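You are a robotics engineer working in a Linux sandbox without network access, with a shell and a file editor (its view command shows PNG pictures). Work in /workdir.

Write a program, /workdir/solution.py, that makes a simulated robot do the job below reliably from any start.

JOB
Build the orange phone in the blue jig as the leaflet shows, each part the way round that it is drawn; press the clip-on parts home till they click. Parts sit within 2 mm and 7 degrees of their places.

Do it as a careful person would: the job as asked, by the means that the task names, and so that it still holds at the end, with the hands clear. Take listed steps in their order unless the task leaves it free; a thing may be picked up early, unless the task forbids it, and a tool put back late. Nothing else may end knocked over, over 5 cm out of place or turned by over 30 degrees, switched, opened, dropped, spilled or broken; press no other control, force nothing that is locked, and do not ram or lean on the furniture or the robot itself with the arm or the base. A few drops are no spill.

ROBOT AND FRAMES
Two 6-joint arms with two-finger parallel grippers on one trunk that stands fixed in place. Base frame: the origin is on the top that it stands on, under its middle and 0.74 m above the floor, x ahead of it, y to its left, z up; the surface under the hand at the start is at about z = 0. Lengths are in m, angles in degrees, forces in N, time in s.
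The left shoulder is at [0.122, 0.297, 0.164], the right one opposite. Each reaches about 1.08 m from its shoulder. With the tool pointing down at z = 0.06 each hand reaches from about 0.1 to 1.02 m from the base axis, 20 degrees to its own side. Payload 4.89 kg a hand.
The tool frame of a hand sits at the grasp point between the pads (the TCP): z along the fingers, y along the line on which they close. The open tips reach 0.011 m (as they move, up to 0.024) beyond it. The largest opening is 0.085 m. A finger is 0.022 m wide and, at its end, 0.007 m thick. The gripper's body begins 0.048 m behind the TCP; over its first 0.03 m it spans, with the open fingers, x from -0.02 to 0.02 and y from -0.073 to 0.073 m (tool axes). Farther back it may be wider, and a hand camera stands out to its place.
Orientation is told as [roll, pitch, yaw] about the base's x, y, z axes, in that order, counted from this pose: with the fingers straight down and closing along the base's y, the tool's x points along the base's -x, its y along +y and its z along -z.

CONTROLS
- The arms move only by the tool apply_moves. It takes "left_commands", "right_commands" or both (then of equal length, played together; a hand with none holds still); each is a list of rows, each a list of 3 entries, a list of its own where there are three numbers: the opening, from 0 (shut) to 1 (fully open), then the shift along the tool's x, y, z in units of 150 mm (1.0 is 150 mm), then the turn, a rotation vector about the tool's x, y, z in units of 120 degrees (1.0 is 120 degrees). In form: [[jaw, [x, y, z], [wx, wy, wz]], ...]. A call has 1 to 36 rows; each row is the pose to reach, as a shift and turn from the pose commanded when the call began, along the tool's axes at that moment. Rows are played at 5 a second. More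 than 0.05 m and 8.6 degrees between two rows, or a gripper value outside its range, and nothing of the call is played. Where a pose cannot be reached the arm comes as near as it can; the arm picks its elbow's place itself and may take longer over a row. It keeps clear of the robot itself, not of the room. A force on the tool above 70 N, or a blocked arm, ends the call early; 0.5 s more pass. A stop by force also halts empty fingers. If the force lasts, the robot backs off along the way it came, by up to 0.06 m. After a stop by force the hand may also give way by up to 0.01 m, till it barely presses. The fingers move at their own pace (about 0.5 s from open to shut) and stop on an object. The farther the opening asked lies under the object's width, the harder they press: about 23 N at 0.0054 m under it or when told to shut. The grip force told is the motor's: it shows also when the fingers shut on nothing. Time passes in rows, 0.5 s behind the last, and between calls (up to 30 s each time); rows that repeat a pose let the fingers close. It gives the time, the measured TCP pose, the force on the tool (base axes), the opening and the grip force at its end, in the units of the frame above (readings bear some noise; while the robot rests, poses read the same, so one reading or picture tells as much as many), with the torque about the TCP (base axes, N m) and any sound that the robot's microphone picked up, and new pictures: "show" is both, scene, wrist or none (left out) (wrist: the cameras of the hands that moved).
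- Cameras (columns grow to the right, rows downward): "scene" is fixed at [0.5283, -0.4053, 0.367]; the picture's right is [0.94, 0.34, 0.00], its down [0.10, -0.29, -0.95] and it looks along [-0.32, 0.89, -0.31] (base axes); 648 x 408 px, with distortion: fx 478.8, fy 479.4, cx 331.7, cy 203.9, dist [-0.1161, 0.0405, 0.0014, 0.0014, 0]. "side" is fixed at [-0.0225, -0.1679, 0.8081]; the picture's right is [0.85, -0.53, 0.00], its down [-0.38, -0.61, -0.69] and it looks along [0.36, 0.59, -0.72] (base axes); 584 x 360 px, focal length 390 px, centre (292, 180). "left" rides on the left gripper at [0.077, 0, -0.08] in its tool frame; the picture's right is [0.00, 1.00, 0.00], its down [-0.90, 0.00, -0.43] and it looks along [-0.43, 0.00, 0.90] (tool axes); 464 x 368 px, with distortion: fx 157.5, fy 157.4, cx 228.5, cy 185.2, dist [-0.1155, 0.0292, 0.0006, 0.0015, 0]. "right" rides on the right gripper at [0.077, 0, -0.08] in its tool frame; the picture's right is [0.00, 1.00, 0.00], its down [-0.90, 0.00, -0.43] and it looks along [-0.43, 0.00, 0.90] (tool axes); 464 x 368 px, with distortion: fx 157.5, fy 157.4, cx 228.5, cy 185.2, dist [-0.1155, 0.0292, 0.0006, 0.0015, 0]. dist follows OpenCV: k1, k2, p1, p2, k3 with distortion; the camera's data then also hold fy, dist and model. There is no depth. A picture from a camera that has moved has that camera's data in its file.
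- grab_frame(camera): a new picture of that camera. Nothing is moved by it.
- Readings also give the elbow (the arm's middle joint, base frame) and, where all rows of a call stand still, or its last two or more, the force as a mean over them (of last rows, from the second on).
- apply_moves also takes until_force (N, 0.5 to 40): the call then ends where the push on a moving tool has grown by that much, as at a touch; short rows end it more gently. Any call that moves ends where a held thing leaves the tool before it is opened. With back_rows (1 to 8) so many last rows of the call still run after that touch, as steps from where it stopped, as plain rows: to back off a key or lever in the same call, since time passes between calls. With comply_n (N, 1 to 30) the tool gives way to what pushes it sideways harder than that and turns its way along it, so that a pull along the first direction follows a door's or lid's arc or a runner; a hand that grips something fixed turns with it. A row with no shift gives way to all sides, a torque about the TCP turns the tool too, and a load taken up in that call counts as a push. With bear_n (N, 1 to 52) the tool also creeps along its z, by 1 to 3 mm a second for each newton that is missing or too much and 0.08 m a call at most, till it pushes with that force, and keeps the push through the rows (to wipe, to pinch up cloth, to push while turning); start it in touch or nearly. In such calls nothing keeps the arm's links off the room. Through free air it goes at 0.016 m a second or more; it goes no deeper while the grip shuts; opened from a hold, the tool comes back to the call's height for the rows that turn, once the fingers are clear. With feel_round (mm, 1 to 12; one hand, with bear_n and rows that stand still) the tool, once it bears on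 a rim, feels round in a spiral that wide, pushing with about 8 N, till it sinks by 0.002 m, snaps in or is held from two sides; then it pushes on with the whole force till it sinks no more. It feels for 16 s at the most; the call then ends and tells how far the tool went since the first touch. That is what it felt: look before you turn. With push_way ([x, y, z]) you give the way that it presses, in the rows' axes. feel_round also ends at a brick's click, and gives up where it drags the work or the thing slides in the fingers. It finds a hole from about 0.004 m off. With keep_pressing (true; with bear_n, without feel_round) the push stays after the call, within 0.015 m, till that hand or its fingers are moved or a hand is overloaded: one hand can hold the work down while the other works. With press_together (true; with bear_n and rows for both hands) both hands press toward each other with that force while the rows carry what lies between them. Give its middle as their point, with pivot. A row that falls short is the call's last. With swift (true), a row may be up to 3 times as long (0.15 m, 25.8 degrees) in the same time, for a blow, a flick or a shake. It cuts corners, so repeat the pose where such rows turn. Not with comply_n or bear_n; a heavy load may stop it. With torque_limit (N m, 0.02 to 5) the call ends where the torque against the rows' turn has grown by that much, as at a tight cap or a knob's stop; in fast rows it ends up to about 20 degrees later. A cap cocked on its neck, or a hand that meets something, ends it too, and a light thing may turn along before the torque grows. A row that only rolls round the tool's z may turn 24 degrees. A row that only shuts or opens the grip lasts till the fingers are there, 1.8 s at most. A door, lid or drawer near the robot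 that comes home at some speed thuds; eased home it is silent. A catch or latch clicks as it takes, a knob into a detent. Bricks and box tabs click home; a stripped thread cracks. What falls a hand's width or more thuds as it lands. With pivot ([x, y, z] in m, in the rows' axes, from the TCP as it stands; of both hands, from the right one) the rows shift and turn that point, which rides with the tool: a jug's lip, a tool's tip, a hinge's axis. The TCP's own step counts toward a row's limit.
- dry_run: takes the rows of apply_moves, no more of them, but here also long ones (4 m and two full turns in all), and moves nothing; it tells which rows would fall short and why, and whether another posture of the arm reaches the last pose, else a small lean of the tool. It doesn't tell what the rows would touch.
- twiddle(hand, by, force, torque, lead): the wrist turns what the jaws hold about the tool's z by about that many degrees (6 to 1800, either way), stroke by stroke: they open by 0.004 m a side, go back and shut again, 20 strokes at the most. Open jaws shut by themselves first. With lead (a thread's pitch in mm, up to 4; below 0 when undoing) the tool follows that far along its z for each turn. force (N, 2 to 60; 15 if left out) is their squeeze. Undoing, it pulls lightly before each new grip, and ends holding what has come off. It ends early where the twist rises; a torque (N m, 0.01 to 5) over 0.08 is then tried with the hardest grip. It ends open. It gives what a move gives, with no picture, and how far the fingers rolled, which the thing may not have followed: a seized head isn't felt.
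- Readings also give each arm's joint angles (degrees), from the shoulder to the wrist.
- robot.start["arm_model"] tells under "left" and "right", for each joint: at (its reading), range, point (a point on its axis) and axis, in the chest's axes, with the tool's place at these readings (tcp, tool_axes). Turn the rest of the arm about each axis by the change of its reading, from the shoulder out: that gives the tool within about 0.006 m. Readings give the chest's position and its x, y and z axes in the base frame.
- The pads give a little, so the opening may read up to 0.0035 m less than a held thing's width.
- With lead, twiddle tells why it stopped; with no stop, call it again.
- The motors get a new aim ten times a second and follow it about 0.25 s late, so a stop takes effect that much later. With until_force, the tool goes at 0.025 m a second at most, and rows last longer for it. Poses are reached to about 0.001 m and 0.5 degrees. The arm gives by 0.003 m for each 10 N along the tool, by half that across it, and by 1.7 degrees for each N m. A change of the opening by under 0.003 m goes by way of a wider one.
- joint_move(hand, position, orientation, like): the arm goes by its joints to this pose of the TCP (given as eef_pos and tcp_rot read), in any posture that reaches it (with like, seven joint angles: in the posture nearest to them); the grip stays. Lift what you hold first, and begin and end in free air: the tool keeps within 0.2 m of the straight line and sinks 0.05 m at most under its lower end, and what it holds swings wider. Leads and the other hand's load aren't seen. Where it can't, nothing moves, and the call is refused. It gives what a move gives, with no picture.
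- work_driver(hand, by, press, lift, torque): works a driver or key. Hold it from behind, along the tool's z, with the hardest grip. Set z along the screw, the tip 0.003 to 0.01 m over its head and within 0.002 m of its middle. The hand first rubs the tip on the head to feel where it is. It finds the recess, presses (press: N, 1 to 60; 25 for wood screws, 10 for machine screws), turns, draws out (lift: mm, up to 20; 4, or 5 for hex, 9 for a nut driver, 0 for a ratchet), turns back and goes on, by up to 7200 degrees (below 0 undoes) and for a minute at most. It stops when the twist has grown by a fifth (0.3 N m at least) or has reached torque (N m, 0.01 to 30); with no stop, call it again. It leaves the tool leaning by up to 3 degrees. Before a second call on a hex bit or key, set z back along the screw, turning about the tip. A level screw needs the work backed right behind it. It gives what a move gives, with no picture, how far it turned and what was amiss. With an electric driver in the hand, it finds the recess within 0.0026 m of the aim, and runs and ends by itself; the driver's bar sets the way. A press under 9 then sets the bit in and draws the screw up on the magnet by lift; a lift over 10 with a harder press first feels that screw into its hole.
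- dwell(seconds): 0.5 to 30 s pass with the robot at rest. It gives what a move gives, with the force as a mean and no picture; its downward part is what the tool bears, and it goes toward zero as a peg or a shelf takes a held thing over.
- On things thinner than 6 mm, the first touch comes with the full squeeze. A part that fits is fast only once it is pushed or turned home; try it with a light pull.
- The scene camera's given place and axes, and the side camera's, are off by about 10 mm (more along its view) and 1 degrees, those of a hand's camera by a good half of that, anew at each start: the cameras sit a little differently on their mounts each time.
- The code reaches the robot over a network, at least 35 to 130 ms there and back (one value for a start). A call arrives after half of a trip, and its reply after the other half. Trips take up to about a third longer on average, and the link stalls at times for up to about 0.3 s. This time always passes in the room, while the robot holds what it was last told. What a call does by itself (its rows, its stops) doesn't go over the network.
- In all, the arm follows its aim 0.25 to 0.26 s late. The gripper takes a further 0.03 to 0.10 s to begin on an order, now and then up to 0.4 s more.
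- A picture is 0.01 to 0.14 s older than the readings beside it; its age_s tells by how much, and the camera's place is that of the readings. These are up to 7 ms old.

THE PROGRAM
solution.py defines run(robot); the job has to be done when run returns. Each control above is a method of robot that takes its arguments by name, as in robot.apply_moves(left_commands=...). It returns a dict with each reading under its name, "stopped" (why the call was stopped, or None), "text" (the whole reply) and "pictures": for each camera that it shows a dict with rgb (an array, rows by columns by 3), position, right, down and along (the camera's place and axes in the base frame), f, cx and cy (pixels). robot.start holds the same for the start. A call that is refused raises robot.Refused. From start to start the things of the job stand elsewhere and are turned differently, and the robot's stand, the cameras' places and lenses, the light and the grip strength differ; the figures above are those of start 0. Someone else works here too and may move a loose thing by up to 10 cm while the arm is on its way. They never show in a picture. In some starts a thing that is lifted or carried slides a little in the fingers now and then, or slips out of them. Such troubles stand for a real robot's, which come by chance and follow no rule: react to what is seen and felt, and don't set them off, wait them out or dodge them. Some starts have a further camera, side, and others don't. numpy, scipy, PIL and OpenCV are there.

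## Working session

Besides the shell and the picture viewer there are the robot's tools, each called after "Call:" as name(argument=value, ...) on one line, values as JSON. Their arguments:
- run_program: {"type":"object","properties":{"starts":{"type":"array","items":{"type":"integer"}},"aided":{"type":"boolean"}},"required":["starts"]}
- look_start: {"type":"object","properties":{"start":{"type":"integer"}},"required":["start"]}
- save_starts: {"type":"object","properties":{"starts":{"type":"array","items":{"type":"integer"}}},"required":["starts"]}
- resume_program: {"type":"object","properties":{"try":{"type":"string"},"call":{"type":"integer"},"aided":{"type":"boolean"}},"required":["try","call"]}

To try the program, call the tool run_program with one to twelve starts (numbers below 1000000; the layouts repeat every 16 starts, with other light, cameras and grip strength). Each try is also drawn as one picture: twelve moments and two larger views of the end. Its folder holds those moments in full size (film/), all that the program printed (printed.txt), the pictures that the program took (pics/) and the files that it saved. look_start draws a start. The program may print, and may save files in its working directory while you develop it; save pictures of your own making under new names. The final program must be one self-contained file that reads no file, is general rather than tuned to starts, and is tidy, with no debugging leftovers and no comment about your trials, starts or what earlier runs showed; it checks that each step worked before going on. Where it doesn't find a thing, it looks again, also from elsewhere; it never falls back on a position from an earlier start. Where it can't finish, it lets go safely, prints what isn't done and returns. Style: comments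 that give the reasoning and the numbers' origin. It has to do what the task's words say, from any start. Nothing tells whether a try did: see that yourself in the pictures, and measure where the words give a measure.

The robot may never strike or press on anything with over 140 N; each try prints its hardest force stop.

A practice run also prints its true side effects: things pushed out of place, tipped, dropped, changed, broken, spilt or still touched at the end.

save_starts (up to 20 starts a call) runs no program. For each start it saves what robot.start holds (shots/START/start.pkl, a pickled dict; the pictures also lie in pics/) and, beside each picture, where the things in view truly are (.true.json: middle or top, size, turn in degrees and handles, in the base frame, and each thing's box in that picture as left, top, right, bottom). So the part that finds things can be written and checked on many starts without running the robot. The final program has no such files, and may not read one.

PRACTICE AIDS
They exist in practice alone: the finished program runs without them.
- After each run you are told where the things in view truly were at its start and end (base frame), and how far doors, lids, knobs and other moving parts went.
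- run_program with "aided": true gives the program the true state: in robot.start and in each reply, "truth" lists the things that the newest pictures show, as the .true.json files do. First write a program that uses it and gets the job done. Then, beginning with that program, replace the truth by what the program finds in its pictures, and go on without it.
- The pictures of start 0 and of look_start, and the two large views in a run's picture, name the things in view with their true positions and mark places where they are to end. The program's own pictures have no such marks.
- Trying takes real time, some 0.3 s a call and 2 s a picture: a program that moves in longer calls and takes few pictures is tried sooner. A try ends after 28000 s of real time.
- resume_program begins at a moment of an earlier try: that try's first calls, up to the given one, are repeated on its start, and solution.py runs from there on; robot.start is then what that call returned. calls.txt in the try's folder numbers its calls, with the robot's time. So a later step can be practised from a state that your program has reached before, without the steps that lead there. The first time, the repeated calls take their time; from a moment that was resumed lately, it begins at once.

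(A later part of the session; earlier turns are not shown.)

```bash
cd /workdir && ls && wc -l src/*.py && cat build.sh && cat src/00_head.py src/10_view.py src/20_room.py
```

```text
__pycache__
ba0.py
base.py
build.sh
dev.py
devwrap.py
e_grip.py
e_main.py
e_mech.py
e_survey.py
exp.py
fake.py
geo.py
jigs.pkl
leaf.py
leaf2.py
lib.py
models0.py
ortho0.py
pics
pos9.pkl
runs
shapefit.py
shots
solution.py
src
start0
truth_util.py
v
   72 src/00_head.py
  111 src/10_view.py
   55 src/20_room.py
  219 src/30_fit.py
  139 src/35_parts.py
   80 src/38_search.py
  215 src/40_kin.py
  240 src/50_rig.py
  106 src/60_grips.py
  196 src/70_find.py
  236 src/80_work.py
 1669 total
#!/bin/bash
# build.sh [extra files]: solution.py = src + extras
cd /workdir; cat src/[0-9]*.py "$@" > solution.py; python3 -m py_compile solution.py
from itertools import islice

import cv2
import numpy as np
from scipy.fft import irfft2, rfft2
from scipy.spatial.transform import Rotation

MM = 0.001
BOTH = (1, -1)
UP = np.array([0, 0, 1.0])


class Trouble(Exception):
    """A step did not work out; the message says what was seen or felt."""


def wrap(angle, period=360.0):
    """The angle (degrees) brought into -period/2 .. period/2."""
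    return (angle + period / 2) % period - period / 2


def turn_z(angle):
    c, s = np.cos(np.radians(angle)), np.sin(np.radians(angle))
    return np.array([[c, -s, 0], [s, c, 0], [0, 0, 1.0]])


def turn_by(vector):
    """Rotation matrix of a rotation vector in degrees."""
    return cv2.Rodrigues(np.radians(np.asarray(vector, float)))[0]


def turn_of(matrix):
    """Rotation vector in degrees of a rotation matrix."""
    return Rotation.from_matrix(matrix).as_rotvec(degrees=True)


def yaw_of(matrix):
    return np.degrees(np.arctan2(matrix[1, 0], matrix[0, 0]))


def unit(vector):
    return vector / np.linalg.norm(vector, axis=-1, keepdims=True)


class Frame:
    """A rigid placement: origin p (m) and axes R (columns)."""

    def __init__(self, p=(0, 0, 0), R=None):
        self.p = np.array(p, float)
        self.R = np.eye(3) if R is None else np.array(R, float)

    def __matmul__(self, other):
        return Frame(self.p + self.R @ other.p, self.R @ other.R)

    def __call__(self, points):
        return np.asarray(points, float) @ self.R.T + self.p

    def inverse(self):
        return Frame(-self.R.T @ self.p, self.R.T)

    def shifted(self, by):
        return Frame(self.p + by, self.R)

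    @property
    def yaw(self):
        return yaw_of(self.R)

    @property
    def tilt(self):
        return np.degrees(np.arccos(min(1.0, abs(self.R[2, 2]))))


# ----------------------------------------------------------------------------------------------
# Pictures
# ----------------------------------------------------------------------------------------------
BENCH = np.array([85, 120, 92], np.float32)       # all pictures are scaled so that the bench has this colour


def tint(image):
    """Colour without brightness: log of red and of blue over green."""
    logs = np.log(image + 4.0)
    return logs[..., ::2] - logs[..., 1:2]


def balanced(image):
    """The picture without its colour cast and exposure, judged by the green bench that shows in each."""
    pixels = cv2.resize(image, None, fx=0.25, fy=0.25, interpolation=cv2.INTER_AREA).reshape(-1, 3)
    tints = tint(pixels)
    green = (tints[:, 0] < -0.15) & (tints[:, 1] < -0.03) & (pixels[:, 1] > 30)
    return image * BENCH / np.median(pixels[green], 0) if green.sum() > 100 else image


class Mount:
    """Where a camera truly sits, relative to the place that its pictures state."""

    def __init__(self):
        self.error = Frame()
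        self.known = False


class View:
    """One picture with its camera. Pictures of a hand's camera also know the tool and its opening."""

    def __init__(self, picture, mount, side=None, opening=0.085):
        self.image = balanced(np.asarray(picture["rgb"], np.float32))
        self.focal = np.array([picture["f"], picture.get("fy", picture["f"])])
        self.centre = np.array([picture["cx"], picture["cy"]])
        self.distortion = np.array(picture.get("dist", np.zeros(5)), float)
        u, _, vt = np.linalg.svd(np.array([picture["right"], picture["down"], picture["along"]]).T)
        self.stated = Frame(picture["position"], u @ vt)
        self.mount, self.side, self.opening = mount, side, opening
        self.tool = self.stated @ STATED_CAMERA.inverse() if side else None
        self._free = None

    @property
    def camera(self):
        return self.stated @ self.mount.error

    def project(self, points, camera=None):
        """Pixels of points in the base frame; far off the picture for points outside the lens's field."""
        camera = camera or self.camera
        local = (points - camera.p) @ camera.R
        x, y = np.moveaxis(local[..., :2] / np.maximum(local[..., 2:], 1e-4), -1, 0)
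        k1, k2, p1, p2, k3 = self.distortion
        r2 = np.minimum(x * x + y * y, 7.0)
        gain = 1 + r2 * (k1 + r2 * (k2 + r2 * k3))
        bent = np.stack([x * gain + 2 * p1 * x * y + p2 * (r2 + 2 * np.minimum(x * x, 7.0)),
                         y * gain + 2 * p2 * x * y + p1 * (r2 + 2 * np.minimum(y * y, 7.0))], -1)
        return np.clip(bent * self.focal + self.centre, -2000, 2000)

    @property
    def free(self):
        """1 where the picture shows the scene, 0 where the own gripper may hide it."""
        if self._free is None:
            self._free = np.ones(self.image.shape[:2], np.uint8)
            for corners in gripper_boxes(self.opening) if self.side else []:
                outline = cv2.convexHull(self.project(self.tool(corners)).astype(np.float32))
                cv2.fillConvexPoly(self._free, (16 * outline).round().astype(np.int32), 0, shift=4)
            if not self.mount.known:        # the camera may sit 0.01 m off, which is 12 pixels at the fingers
                self._free = cv2.erode(self._free, np.ones((27, 27), np.uint8))
        return self._free

    def plan(self, frame, size, step):
        """The picture as seen square-on to a frame's xy plane, and where it is valid.

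        The result is centred on the frame; rows run along its x, columns along its y.
        """
        x, y = np.meshgrid(*[(np.arange(n) - (n - 1) / 2) * step for n in size], indexing="ij")
        pixels = self.project(frame(np.stack([x, y, 0 * x], -1))).astype(np.float32)
        image = cv2.remap(self.image, pixels, None, cv2.INTER_LINEAR, borderMode=cv2.BORDER_REPLICATE)
        return image, cv2.remap(self.free, pixels, None, cv2.INTER_NEAREST) > 0

    def grain(self, point):
        """The size in m of a pixel on a level surface at this point; large where it is not shown."""
        pixels = self.project(np.asarray(point) + [[0, 0, 0], [MM, 0, 0], [0, MM, 0]])
        column, row = pixels[0].round().astype(int)
        height, width = self.free.shape
        if not (3 <= row < height - 3 and 3 <= column < width - 3 and self.free[row, column]):
            return 1.0
        return MM / np.linalg.svd(pixels[1:] - pixels[0])[1][1]


# The hand camera as the task states it: its place on the tool, and its right, down and along.
STATED_CAMERA = Frame([0.077, 0, -0.08], np.array([[0, 1, 0], [-0.9025, 0, -0.4307], [-0.4307, 0, 0.9025]]).T)


def fingertip(opening):
    """How far the tips reach beyond the TCP: the linkage swings them on an arc (measured by touch)."""
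    return np.interp(opening, [0, 0.01, 0.017, 0.026, 0.034, 0.043, 0.051, 0.061, 0.069, 0.085],
                     [0.0238, 0.0243, 0.0241, 0.0237, 0.0231, 0.0221, 0.0208, 0.0186, 0.0163, 0.011])


def gripper_boxes(opening):
    """Corners (tool axes) of convex pieces that cover the fingers, their linkage and the body."""
    tip, pad = fingertip(opening), opening / 2
    pieces = [[(0.0115, pad, pad + 0.009, tip), (0.0115, pad, pad + 0.011, tip - 0.038)],
              [(0.009, pad + 0.004, pad + 0.016, tip - 0.004), (0.009, pad + 0.004, pad + 0.022, tip - 0.038)],
              [(0.015, pad + 0.001, pad + 0.03, tip - 0.034), (0.02, 0.004, 0.075, -0.06)]]
    boxes = [np.array([[sx * x, sy * y, z] for x, y0, y1, z in piece for y in (y0, y1) for sx in (1, -1)])
             for piece in pieces for sy in (1, -1)]
    return boxes + [np.array([[x, y, z] for x in (-0.02, 0.02) for y in (-0.04, 0.04) for z in (-0.048, -0.08)])]


# ----------------------------------------------------------------------------------------------
# The room: walls and the leaflet, from where the green bench top ends
# ----------------------------------------------------------------------------------------------
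def bench_maps(views, frame, size, step):
    """Per cell of the bench plane: in how many views it is green, and in how many it shows at all."""
    green, seen = np.zeros(size, np.float32), np.zeros(size, np.float32)
    for view in views:
        image, valid = view.plan(frame, size, step)
        tints = tint(cv2.GaussianBlur(image, (0, 0), 0.7))
        likely = valid & (tints[..., 0] < -0.15) & (tints[..., 1] < -0.03)
        if likely.sum() > 200:
            bench = np.median(tints[likely], 0)
            green += valid & (np.linalg.norm(tints - bench, axis=-1) < 0.42 * np.linalg.norm(bench))
            seen += valid
    return green, seen


def survey_room(room, views, doubt):
    """Puts the side wall, the back wall and the leaflet into the room, each grown by doubt (m)."""
    step, size, middle = 0.004, (240, 560), np.array([0.42, 0.15, 0.0])
    green, seen = bench_maps(views, Frame(middle), size, step)
    x, y = [middle[i] + (np.arange(size[i]) - (size[i] - 1) / 2) * step for i in (0, 1)]
    bench = cv2.morphologyEx((green > 0).astype(np.uint8), cv2.MORPH_OPEN, np.ones((3, 3), np.uint8))
    # A wall stands where the rows or columns with bench in them end. The walls are square to the robot.
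    side_wall = y[bench.sum(0) > 10].max()
    back_wall = x[bench.sum(1) > 10].max()
    room.put("side wall", Frame([0, side_wall - doubt, 0]), [((0, -1, 0), (0, 0, 0))])
    room.put("back wall", Frame([back_wall - doubt, 0, 0]), [((-1, 0, 0), (0, 0, 0))])

    # The leaflet is an A3 sheet leaning back at 60 degrees on a foot 0.19 m deep. No view shows green
    # within that footprint, and some show green right round it.
    width, depth = 0.42, 0.19
    evidence = np.where(green > 0, 1.0, np.where(seen > 0, -1.0, 0.0)).astype(np.float32)
    u, v = np.meshgrid(np.arange(-12, 48) * step, np.arange(-66, 67) * step, indexing="ij")
    best = (-np.inf,)
    for yaw in np.arange(-10, 10.1, 0.5):
        a, b, _ = np.moveaxis(np.stack([u, v, 0 * u], -1) @ turn_z(yaw), -1, 0)
        outside = np.maximum(-a, abs(b) - width / 2)
        weights = np.where(outside < -0.016, -0.2, np.where(outside < 0.016, np.clip(outside / step, -1, 1), 0))
        scores = cv2.matchTemplate(evidence, (weights * (a < depth - 0.03)).astype(np.float32), cv2.TM_CCORR)
        scores[x[12:][:len(scores)] > back_wall - depth + 0.03] = -np.inf
        scores[x[12:][:len(scores)] < back_wall - depth - 0.12] = -np.inf
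        scores[:, y[66:][:scores.shape[1]] > side_wall - width / 2] = -np.inf
        scores[:, y[66:][:scores.shape[1]] < side_wall - 1.0] = -np.inf
        row, column = np.unravel_index(scores.argmax(), scores.shape)
        if scores[row, column] > best[0]:
            best = (scores[row, column], Frame([x[row + 12], y[column + 66], 0], turn_z(yaw)))
    leaflet = best[1]
    slope = [((-0.866, 0, 0.5), (-doubt, 0, 0)), ((0, 0, 1), (0, 0, 0.26 + doubt))]
    room.put("leaflet", leaflet, slope + [((0, s, 0), (0, s * (width / 2 + doubt), 0)) for s in (1, -1)])
    # Another job's leaflet stands farther right, over 0.5 m on.
    room.put("next leaflet", Frame(leaflet.p - [0.03, 0.65, 0]), slope + [((0, 1, 0), (0, 0, 0))])
    return side_wall, back_wall, leaflet
```

```bash
cd /workdir && cat src/30_fit.py src/35_parts.py
```

```text
# ----------------------------------------------------------------------------------------------
# Shapes, and fitting them to pictures
# ----------------------------------------------------------------------------------------------
# Typical colours of top faces in balanced pictures.
PALETTE = dict(
    ground=(0, 0, 0), black=(39, 42, 38), glass=(32, 35, 32), plate=(80, 90, 84), post=(38, 42, 40), grey=(84, 91, 83),
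    white=(160, 171, 152), steel=(155, 163, 143), gold=(170, 155, 85), brass=(165, 148, 72), copper=(155, 100, 52),
    red=(125, 47, 36), orange=(170, 97, 38), rust=(108, 55, 18), yellow=(158, 143, 50), cream=(180, 182, 138),
    green=(48, 116, 77), board=(38, 80, 48), teal=(48, 85, 82), blue=(45, 82, 115), navy=(50, 70, 100),
    azure=(47, 84, 130), purple=(72, 52, 92), slate=(48, 54, 52), lens=(32, 34, 48), ring=(32, 36, 35), leg=(22, 28, 24), hole=(35, 38, 31),
    text=(77, 112, 106))
METALS = ("steel", "brass", "copper", "gold")
GLARE = (170, 180, 158)     # seen from straight above, metal shines up to this white
BRIGHTNESS = (0.6, 1.6)     # a face in shade or with a sheen has this share of its typical brightness
# Brightness, red against green, blue against both. Gloss and shade hardly change hue, so it counts more.
COLOUR_AXES = np.array([[0.33, 0.33, 0.33], [2.5, -2.5, 0], [-1.25, -1.25, 2.5]], np.float32).T


def box(x, y, length, width, corner=0.0):
    """Outline (mm) of a rectangle about x, y with rounded corners."""
    angles = np.radians([q * 90 + a for q in range(4) for a in ((0, 22.5, 45, 67.5, 90) if corner else (45,))])
    signs = np.repeat([[1, 1], [-1, 1], [-1, -1], [1, -1]], len(angles) // 4, 0)
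    return [x, y] + signs * [length / 2 - corner, width / 2 - corner] + corner * np.c_[np.cos(angles), np.sin(angles)]


def disc(x, y, diameter):
    angles = np.radians(np.arange(0, 360, 15))
    return [x, y] + diameter / 2 * np.c_[np.cos(angles), np.sin(angles)]


def solid(outline, bottom, top, colour, foot=None):
    """A convex block between two heights (mm); foot is its outline at the bottom, if that differs."""
    rings = [np.c_[ring, np.full(len(ring), z)] * MM for ring, z in ((outline, top), (outline if foot is None else foot, bottom))]
    return [(*rings, colour)]


def mark(outline, height, colour):
    """A flat print, or a hole, on a face."""
    return solid(outline, height + 0.01, height + 0.01, colour)


class Shape:
    """Blocks in a part's own axes: x along the phone to its bottom end, z up from the part's foot.

    level is the height (mm) of the face that shows most; sag is how far the foot hangs below a pedestal.
    """

    FINE = 3            # samples per cell and axis when drawing
    SIDE_SHADE = 0.6    # upright faces get about this share of a top face's light

    def __init__(self, level, *solids, sag=0.0):
        self.level, self.sag = level * MM, sag * MM
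        self.solids = sorted(sum(solids, []), key=lambda s: s[0][0, 2])
        self.colours = ["ground"] + sorted({colour for _, _, colour in self.solids})
        self.points = np.vstack([ring for top, foot, _ in self.solids for ring in (top, foot)])
        self.reach = np.linalg.norm(self.points[:, :2], axis=1).max()
        self.height = self.points[:, 2].max()
        paint = np.array([PALETTE[colour] for colour in self.colours], np.float32)
        metal = np.isin(self.colours, METALS)[:, None]
        self.paints = [paint]
        if metal.any() and self.reach < 0.013:      # on the larger things metal is a small share
            self.paints.append(np.where(metal, np.minimum(1.3 * paint + 55, GLARE), paint).astype(np.float32))

    def cast(self, points, eye):
        """Where the rays from the eye through these points meet the level."""
        return eye[:2] + (points[:, :2] - eye[:2]) * (eye[2] - self.level) / np.maximum(eye[2] - points[:, 2:], MM)

    def lettered(self, shares):
        """The share of each cell that is not to be compared: text differs by maker, a lens by the lamp in it."""
        return shares @ np.isin(self.colours, ("text", "lens")).astype(np.float32)

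    def draw(self, eye, middle, size, step):
        """Each colour's share of each cell of a plan (as View.plan gives it), seen from the eye."""
        canvas = np.zeros(np.multiply(size, self.FINE), np.uint8)
        origin = (np.array(canvas.shape) - 1) / 2
        for top, foot, colour in self.solids:
            rings = [((self.cast(ring, eye) - middle) * self.FINE / step + origin)[:, ::-1] for ring in (top, foot)]
            # Filling includes the outline's own samples, so it is drawn in by half a sample.
            rings = [((r - 0.5 * np.sign(np.round(r - r.mean(0), 3))) * 16).round().astype(np.int32) for r in rings]
            index = 2 * self.colours.index(colour)
            if foot[0, 2] < top[0, 2]:
                cv2.fillConvexPoly(canvas, cv2.convexHull(np.vstack(rings)), index + 1, shift=4)
            cv2.fillConvexPoly(canvas, rings[0], index, shift=4)
        rows, columns = np.ogrid[:canvas.shape[0], :canvas.shape[1]]
        count = 2 * len(self.colours)
        cells = (rows // self.FINE * size[1] + columns // self.FINE) * count + canvas
        shares = np.bincount(cells.ravel(), minlength=size[0] * size[1] * count).reshape(*size, count)
        shares = shares.astype(np.float32) / self.FINE ** 2
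        return shares[..., ::2] + self.SIDE_SHADE * shares[..., 1::2]


def blur(image, sigma):
    return cv2.GaussianBlur(image, (0, 0), sigma).reshape(image.shape)


class Comparison:
    """A shape drawn at a pose and compared with a view.

    Each colour's value is solved for, and only detail of about the size soft (m) or a pixel is
    compared, so light, colour cast, gloss and soft shadows hardly matter. Gives the normal equations
    (weight, pull) for a small shift and turn of the shape about its origin in the base's axes.
    """

    def __init__(self, view, shape, pose, soft=0.0):
        eye = pose.inverse()(view.camera.p)
        pixel = np.linalg.norm(eye - [0, 0, shape.level]) / view.focal[0]
        smooth = np.hypot(0.6 * pixel, soft)
        sigma = step = np.hypot(0.45 * pixel, smooth)       # the camera's own blur is about 0.45 pixels
        outline = shape.cast(shape.points, eye)
        low, high = outline.min(0) - 5 * sigma, outline.max(0) + 5 * sigma
        middle, size = (low + high) / 2, np.minimum((high - low) / step, 900).astype(int) + 1
        fine = 1 if step < 1.2 * pixel else 3
        image, valid = view.plan(pose @ Frame([*middle, shape.level]), fine * size, step / fine)
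        centres = np.s_[fine // 2::fine, fine // 2::fine]
        image, valid = blur(image, fine * smooth / step)[centres].copy(), valid[centres]
        shares = blur(shape.draw(eye, middle, size, step), 0.96)
        clear = cv2.erode(valid.astype(np.float32), np.ones((3, 3), np.uint8))[..., None]
        clear[shape.lettered(shares) > 0.25] = 0
        valid = (clear[..., 0] > 0) & (blur(shares[..., 0], 1.5) < 0.995)
        self.weight, self.pull, self.explained = np.zeros((6, 6)), np.zeros(6), 0.0
        self.shape, self.shares, self.colours = shape, shares[valid], image[valid] @ COLOUR_AXES
        if valid.sum() < 40:
            return
        means = (shares[valid] ** 3).T @ image[valid] / ((shares[valid] ** 3).sum(0)[:, None] + 1e-9)
        detail, layers = [a - 0.9 * blur(a * clear, 2.5) / (blur(clear, 2.5) + 1e-4) for a in (image, shares)]
        seen, drawn = detail[valid], layers[valid]
        trust = np.ones((len(seen), 1), np.float32)
        for _ in range(2):
            ridge = 0.15 * np.eye(len(means))
            colours = np.linalg.solve(drawn.T @ (drawn * trust) + ridge, drawn.T @ (seen * trust) + ridge @ means)
            miss = seen - drawn @ colours.astype(np.float32)
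            energy = np.zeros(size, np.float32)
            energy[valid] = (miss ** 2).sum(1)
            # Glints, neighbours and hard shadows leave large misses; those places count less.
            scale = 2 * energy[valid].mean() + 3.0
            trust = 1 / (1 + blur(energy, 1.0)[valid][:, None] / scale)
        predicted = layers @ colours.astype(np.float32)
        slopes = [cv2.Sobel(predicted, cv2.CV_32F, dx, 1 - dx, ksize=1)[valid] / (2 * step) for dx in (0, 1)]
        x, y = ((np.argwhere(valid) - (size - 1) / 2) * step + middle).T
        z, one, nil = shape.level + 0 * x, 1 + 0 * x, 0 * x
        rise = np.stack([nil, nil, one, y, -x, nil], 1) / (eye[2] - shape.level)
        motion = [np.stack([one, nil, nil, nil, z, -y], 1) + rise * (x - eye[0])[:, None],
                  np.stack([nil, one, nil, -z, nil, x], 1) + rise * (y - eye[1])[:, None]]
        # Neighbouring cells share their errors, so about ten of them count as one measurement.
        trust = trust[:, 0] / (10 * np.sum(trust * miss ** 2) / trust.sum() + 10)
        for slope, moves in zip(slopes, motion):
            self.pull -= moves.T @ (trust * (slope * miss).sum(1))
            for other_slope, other_moves in zip(slopes, motion):
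                self.weight += moves.T @ (other_moves * (trust * (slope * other_slope).sum(1))[:, None])
        axes = np.kron(np.eye(2), pose.R)
        self.weight, self.pull = axes @ self.weight @ axes.T, axes @ self.pull
        self.explained = 1 - np.sum(miss ** 2) / np.sum((seen - seen.mean(0)) ** 2)

    @property
    def likeness(self):
        """Like explained, but in the shape's usual colours: only the ground's and the brightness are free."""
        if not self.explained:
            return 0.0
        misses = []
        for paint in self.shape.paints:
            terms = np.dstack([self.shares[:, :1, None] * np.eye(3), self.shares @ paint @ COLOUR_AXES])
            amounts = np.linalg.lstsq(terms.reshape(-1, 4), self.colours.ravel(), rcond=None)[0]
            amounts[3] = np.clip(amounts[3], *BRIGHTNESS)
            misses.append(np.sum((terms @ amounts - self.colours) ** 2))
        return 1 - min(misses) / np.sum((self.colours - self.colours.mean(0)) ** 2)


def nudged(pose, change):
    """A pose shifted and turned about its origin by a six-vector (m, radians; base axes)."""
    return Frame(pose.p + change[:3], turn_by(np.degrees(change[3:])) @ pose.R)


def offset(pose, reference):
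    return np.r_[pose.p - reference.p, np.radians(turn_of(pose.R @ reference.R.T))]


SOFTS = (1.2 * MM, 0.6 * MM, 0.0)     # blurred pictures pull from farther off, sharp ones tell most


def fit(views, shape, guess, free, softs=SOFTS):
    """The pose at which the shape agrees best with the views, and the last comparisons.

    free names what may change, in the guess's own axes: x, y, z for shifts and X, Y, Z for turns.
    """
    moves = np.kron(np.eye(2), guess.R)[:, ["xyzXYZ".index(name) for name in free]]
    # A weak pull (5 mm, 10 degrees) toward the guess keeps in place what the pictures do not tell.
    prior = np.diag(1 / np.repeat([5 * MM, np.radians(10)], 3) ** 2)
    pose = guess
    for soft in softs:
        for _ in range(6):
            compared = [Comparison(view, shape, pose, soft) for view in views]
            weight = prior + sum(c.weight for c in compared)
            pull = sum(c.pull for c in compared) - prior @ offset(pose, guess)
            change = moves @ np.linalg.solve(moves.T @ weight @ moves, moves.T @ pull)
            moved = np.linalg.norm(change[:3]) + shape.reach * np.linalg.norm(change[3:])
            pose = nudged(pose, change * min(1.0, (2 * soft + MM) / (moved + 1e-9)))
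            if moved < 0.03 * MM + 0.15 * soft:
                break
    return pose, compared


def calibrate(views, shape, pose):
    """Finds a hand camera's mount, and the place and yaw of a shape lying level, from views of it."""
    mount = views[0].mount
    for soft in np.repeat([6, 3, 1.2, 0.0], 5) * MM:
        weight, pull = np.diag(1 / np.repeat([0.02, 0.05, 0.05], 3) ** 2), np.zeros(9)
        for view in views:
            # To a picture, moving the camera is the same as moving the shape the other way.
            camera, moves = view.camera, np.zeros((6, 9))
            moves[:3, :3] = moves[3:, 3:6] = -camera.R
            moves[:3, 3:6] = -np.cross(camera.R.T, pose.p - camera.p).T
            moves[0, 6] = moves[1, 7] = moves[5, 8] = 1
            compared = Comparison(view, shape, pose, soft)
            weight += moves.T @ compared.weight @ moves
            pull += moves.T @ compared.pull
        change = np.linalg.solve(weight, pull)
        mount.error = mount.error @ nudged(Frame(), change[:6])
        pose = nudged(pose, np.r_[change[6:8], 0, 0, 0, change[8]])
    return pose, [Comparison(view, shape, pose).explained for view in views]
# ----------------------------------------------------------------------------------------------
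# The jig and the parts. All sizes are in mm, measured in close pictures of the hand cameras.
# ----------------------------------------------------------------------------------------------
CORNERS = [(i, j) for i in BOTH for j in BOTH]


def rim(outline, bottom, top, colour="black", closed=True):
    """The thin walls round a pocket. They lean outward, so they funnel a part in."""
    walls = []
    for a, b in zip(outline[:None if closed else -1], np.roll(outline, -1, 0)):
        out = unit(np.array([b[1] - a[1], a[0] - b[0]]))
        foot = np.array([a, b, b + 0.7 * out, a + 0.7 * out])
        walls += solid(foot + 0.45 * out, bottom, top, colour, foot)
    return walls


def block(length, width, height, colour, *details):
    return Shape(height, solid(box(0, 0, length, width), 0, height, colour), *details)


def bracket(length, *details):
    """A thin plate on two legs."""
    legs = [solid(box(0, s * 27.5, length - 2, 1), 0, 8, "leg") for s in BOTH]
    return Shape(8.8, *legs, solid(box(0, 0, length, 56.7), 8, 8.8, "black"), *details)


JIG_PAD = 15.8
JIG = Shape(
    7.9, solid(box(0, 0, 198, 111, 6), 0, 7.9, "blue"), mark(np.array([[-82, 10], [-96.3, 0], [-82, -10]]), 7.9, "red"),
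    solid(box(0, 0, 133, 49), 7.9, JIG_PAD, "black"), mark(box(0, -46, 108, 8), 7.9, "text"),
    *[solid(disc(91 * i, 47 * j, 6.3), 7.9, 9, "steel") + solid(box(60.5 * i, 33.5 * j, 18, 4), 7.9, 20.7, "white")
      + solid(box(71.5 * i, 22.2 * j, 4, 18), 7.9, 20.7, "white") for i, j in CORNERS])

PLATE, POSTS, BOARD = 3.3, 5.0, 6.2         # heights of the frame's floor, its posts and the boards' faces
FRAME = Shape(
    PLATE, solid(box(0, 0, 138, 62, 5), 0, 1.6, "glass"), solid(box(0, 0, 133.7, 57.8, 4), 1.6, PLATE, "plate"),
    mark(np.array([[-32.5, -2], [-39.7, -7], [-32.5, -12]]), PLATE, "red"),
    *[rim(outline, PLATE, 5.3) for outline in (box(-57.5, -17, 13.6, 9.6), box(-58.5, 0, 9.6, 13.6), box(-58.5, 17, 10.6, 10.6),
                                               box(54, 16.5, 17.6, 17.6), disc(54, -19.5, 11.6))],
    *[rim(([17, 0] + [i, j] * np.array([[24.3, 17.3], [24.3, 26.3], [15.3, 26.3]]))[::i * j], PLATE, 5.3, closed=False)
      for i, j in CORNERS],
    *[solid(disc(x, y, 4.6), PLATE, POSTS, "post") for x, y in ((-45, 21), (-29.5, 0), (-14, -21), (48, 3), (60, 3))],
    *[solid(disc(x, y, 4.6), PLATE, POSTS, "gold") + solid(disc(x, y, 0.8), POSTS, 7.5, "gold", disc(x, y, 2))
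      for x, y in ((-45, -21), (-14, 21), (48, -8), (60, -8))])

MAIN_BOARD = block(
    38.6, 52.8, 1.2, "board", *[mark(disc(15.3 * s, 20.7 * s, 2.7), 1.2, "hole") for s in BOTH],
    rim(box(-10.5, 16.5, 14.4, 14.4), 1.2, 3), rim(box(-10.5, 0, 11.4, 11.4), 1.2, 3),
    rim(box(8.5, -9.5, 14.2, 8.2), 1.2, 3, "steel"), solid(box(14.5, -21, 4, 8), 1.2, 2.5, "white"),
    *[mark(outline, 1.2, "gold") for outline in (box(-10.5, 16.5, 9, 3), box(-10.5, 0, 6, 3), box(8, 6.5, 18, 18),
                                                 box(-7.5, -16, 10, 12), *[box(x, -9.5, 1.2, 5) for x in (4.5, 8.5, 12.5)])],
    solid(box(8, 6.5, 16, 16), 1.2, 3, "black"), solid(box(-7.5, -16, 8, 10), 1.2, 3, "black"))

PORT_BOARD = block(
    19.8, 17.6, 1.2, "navy", *[mark(disc(6 * s, -5, 2.8), 1.2, "hole") for s in BOTH],
    solid(box(-5.5, 3.1, 4, 8), 1.2, 2.5, "white"), solid(box(6.3, 3.1, 7.1, 8.6), 1.2, 4.3, "steel"))

LINK_STRIP = Shape(
    1.7, solid(np.array([[-10, -14.1], [10, 7.1], [10, 14.1], [-10, -7.1]]), 1, 1.7, "orange"),
    *[solid(box(20 * s, 10.6 * s, 20.3, 7), 1, 1.7, "orange") + solid(box(31.75 * s, 10.6 * s, 6, 9), 0, 2.2, "black")
      + mark(box(31.75 * s, 10.6 * s, 5, 7.4), 2.2, "steel") for s in BOTH], sag=1)

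BACK_COVER = Shape(
    13.5, solid(box(0, 0, 138, 62, 5), 0, 13.5, "orange"), rim(box(-40, 8.25, 15.3, 33.4), 13.5, 14.9, "rust"),
    *[mark(disc(x, y, diameter), 13.5, "hole") for x, y, diameter in ((-40, 16.5, 9.8), (-40, 0, 8.6), (-20.5, 0, 13.8))],
    mark(box(24, 0, 44, 12), 13.5, "text"))


class Part:
    """A part and its place in the phone.

    place: x, y and the foot's height in the frame's axes. symmetry: the turn (degrees) after which it
    looks the same, 0 if round. sides: length, width and top of the faces that the pads can hold.
    presses: the spots (x, y, height) on which it is pressed home. clips: whether it clicks in.
    """

    def __init__(self, name, shape, place, symmetry, sides, presses=None, clips=False):
        self.name, self.shape, self.symmetry, self.clips = name, shape, symmetry, clips
        self.place = Frame(np.array(place) * MM)
        self.sides = np.array(sides) * MM
        self.thin = self.sides[2] < 3 * MM      # the fingertips have to reach below its foot
        self.long = shape.reach > 0.02
        self.presses = np.array(presses) * MM if presses else np.array([[0, 0, shape.height]])


def shield(length, width, colour, hole_x, hole_y):
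    return block(length, width, 3.9, colour, *[mark(disc(hole_x * i, hole_y * j, 1.15), 3.9, "black") for i, j in CORNERS])


# In the leaflet's order. Within a step, each part comes while the fingers still have room beside it.
PARTS = [
    Part("phone frame", FRAME, (0, 0, 0), 360, (138, 62, 1.6), [(10, 0, PLATE)]),
    Part("headphone jack", block(12.6, 8.6, 5, "red", *[mark(box(0, 2 * s, 9, 1.1), 5, "gold") for s in BOTH]),
         (-57.5, -17, PLATE), 180, (12.6, 8.6, 5)),
    Part("earpiece", block(8.6, 12.6, 5, "white", mark(box(0, 0, 4, 9, 1.7), 5, "grey")),
         (-58.5, 0, PLATE), 180, (8.6, 12.6, 5)),
    Part("selfie camera", block(9.6, 9.6, 4.7, "purple", solid(disc(0, 0, 6.5), 4.7, 4.9, "black")),
         (-58.5, 17, PLATE), 90, (9.6, 9.6, 4.7)),
    Part("vibration motor", Shape(4, solid(disc(0, 0, 10.6), 0, 4, "steel"), mark(disc(0, 0, 8.4), 4, "azure")),
         (54, -19.5, PLATE + 0.5), 0, (10.6, 10.6, 4)),
    Part("loudspeaker", block(16.6, 16.6, 5, "black", mark(disc(0, 0, 13), 5, "grey")),
         (54, 16.5, PLATE), 90, (16.6, 16.6, 5)),
    Part("main board", MAIN_BOARD, (-29.5, 0, POSTS), 360, (38.6, 52.8, 1.1), [(4, 0, 3)]),
    Part("port board", PORT_BOARD, (54, -3, POSTS), 360, (19.8, 99, 1.2), [(5, 3, 4.3)]),
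    Part("wide camera", block(10.6, 10.6, 4.3, "brass", solid(disc(0, 0, 7.7), 4.3, 5.8, "black")),
         (-40, 0, BOARD), 90, (10.6, 10.6, 4.2), clips=True),
    Part("main camera", block(13.6, 13.6, 4.2, "black", solid(disc(0, 0, 9.4), 4.2, 5.7, "ring"), mark(disc(0, 0, 5.5), 5.7, "lens")),
         (-40, 16.5, BOARD), 90, (13.6, 13.6, 4.2), clips=True),
    Part("square shield", shield(17.7, 17.7, "steel", 4.5, 4.5), (-21.5, 6.5, BOARD), 90, (17.7, 17.7, 3.9), clips=True),
    Part("card reader", block(13.8, 7.9, 3.8, "yellow", mark(box(0, 0, 9, 4.9), 3.8, "steel")),
         (-21, -9.5, BOARD), 180, (13.8, 7.9, 3.8), clips=True),
    Part("copper shield", shield(9.8, 11.8, "copper", 2.5, 3), (-37, -16, BOARD), 180, (9.8, 11.8, 3.9), clips=True),
    Part("battery", block(47.4, 51.6, 5.3, "teal", mark(box(-19.6, 0, 7.1, 50.6), 5.3, "cream"),
                          mark(box(4, -1, 33.5, 41), 5.3, "text")),
         (17, 0, PLATE), 360, (47.4, 51.6, 5.3)),
    Part("link strip", LINK_STRIP, (16.75, -10.5, 7.6), 180, (69.5, 99, 2), [(31.75 * s, 10.6 * s, 2.2) for s in BOTH],
         clips=True),
    Part("large bracket", bracket(38.7, mark(disc(-10.5, 16.5, 11.8), 8.8, "hole"), mark(disc(-10.5, 0, 10), 8.8, "hole"),
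                                  mark(box(8, 21, 12, 3), 8.8, "gold"), mark(box(8, -19, 12, 8), 8.8, "gold"),
                                  rim(disc(8.9, 0, 12.5), 8.8, 10.3, "ring")),
         (-29.5, 0, PLATE), 360, (38.7, 56.7, 8.8), [(4, 0, 10.3)], clips=True),
    Part("small bracket", bracket(18.8, *[mark(box(0, 18 * s, 12, 6), 8.8, "gold") for s in BOTH]),
         (54, 0, PLATE), 180, (18.8, 56.7, 8.8), clips=True),
    Part("fingerprint reader", Shape(3.9, solid(disc(0, 0, 11.7), 0, 3.9, "green"), mark(disc(0, 0, 11.7), 3.9, "steel"),
                                     mark(disc(0, 0, 9.4), 3.91, "green")),
         (-20.6, 0, PLATE + 8.8), 0, (11.7, 11.7, 3.9)),
    Part("back cover", BACK_COVER, (0, 0, 2.5), 360, (138, 62, 13.5), [(0, 0, 13.5)], clips=True),
    Part("camera cover", Shape(3.9, solid(box(0, 0, 14.7, 32.6, 2), 0, 3.9, "slate"),
                               *[mark(disc(0, 8.2 * s, 8.6), 3.9, "ring") + mark(disc(0, 8.2 * s, 5.5), 3.91, "lens") for s in BOTH]),
         (-40, 8.25, 16), 180, (14.7, 32.6, 3.9), clips=True),
]


def assembly(parts):
    """The shape of these parts in their places."""
    solids = [(part.place(top), part.place(foot), colour) for part in parts for top, foot, colour in part.shape.solids]
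    return Shape(POSTS, solids)
```

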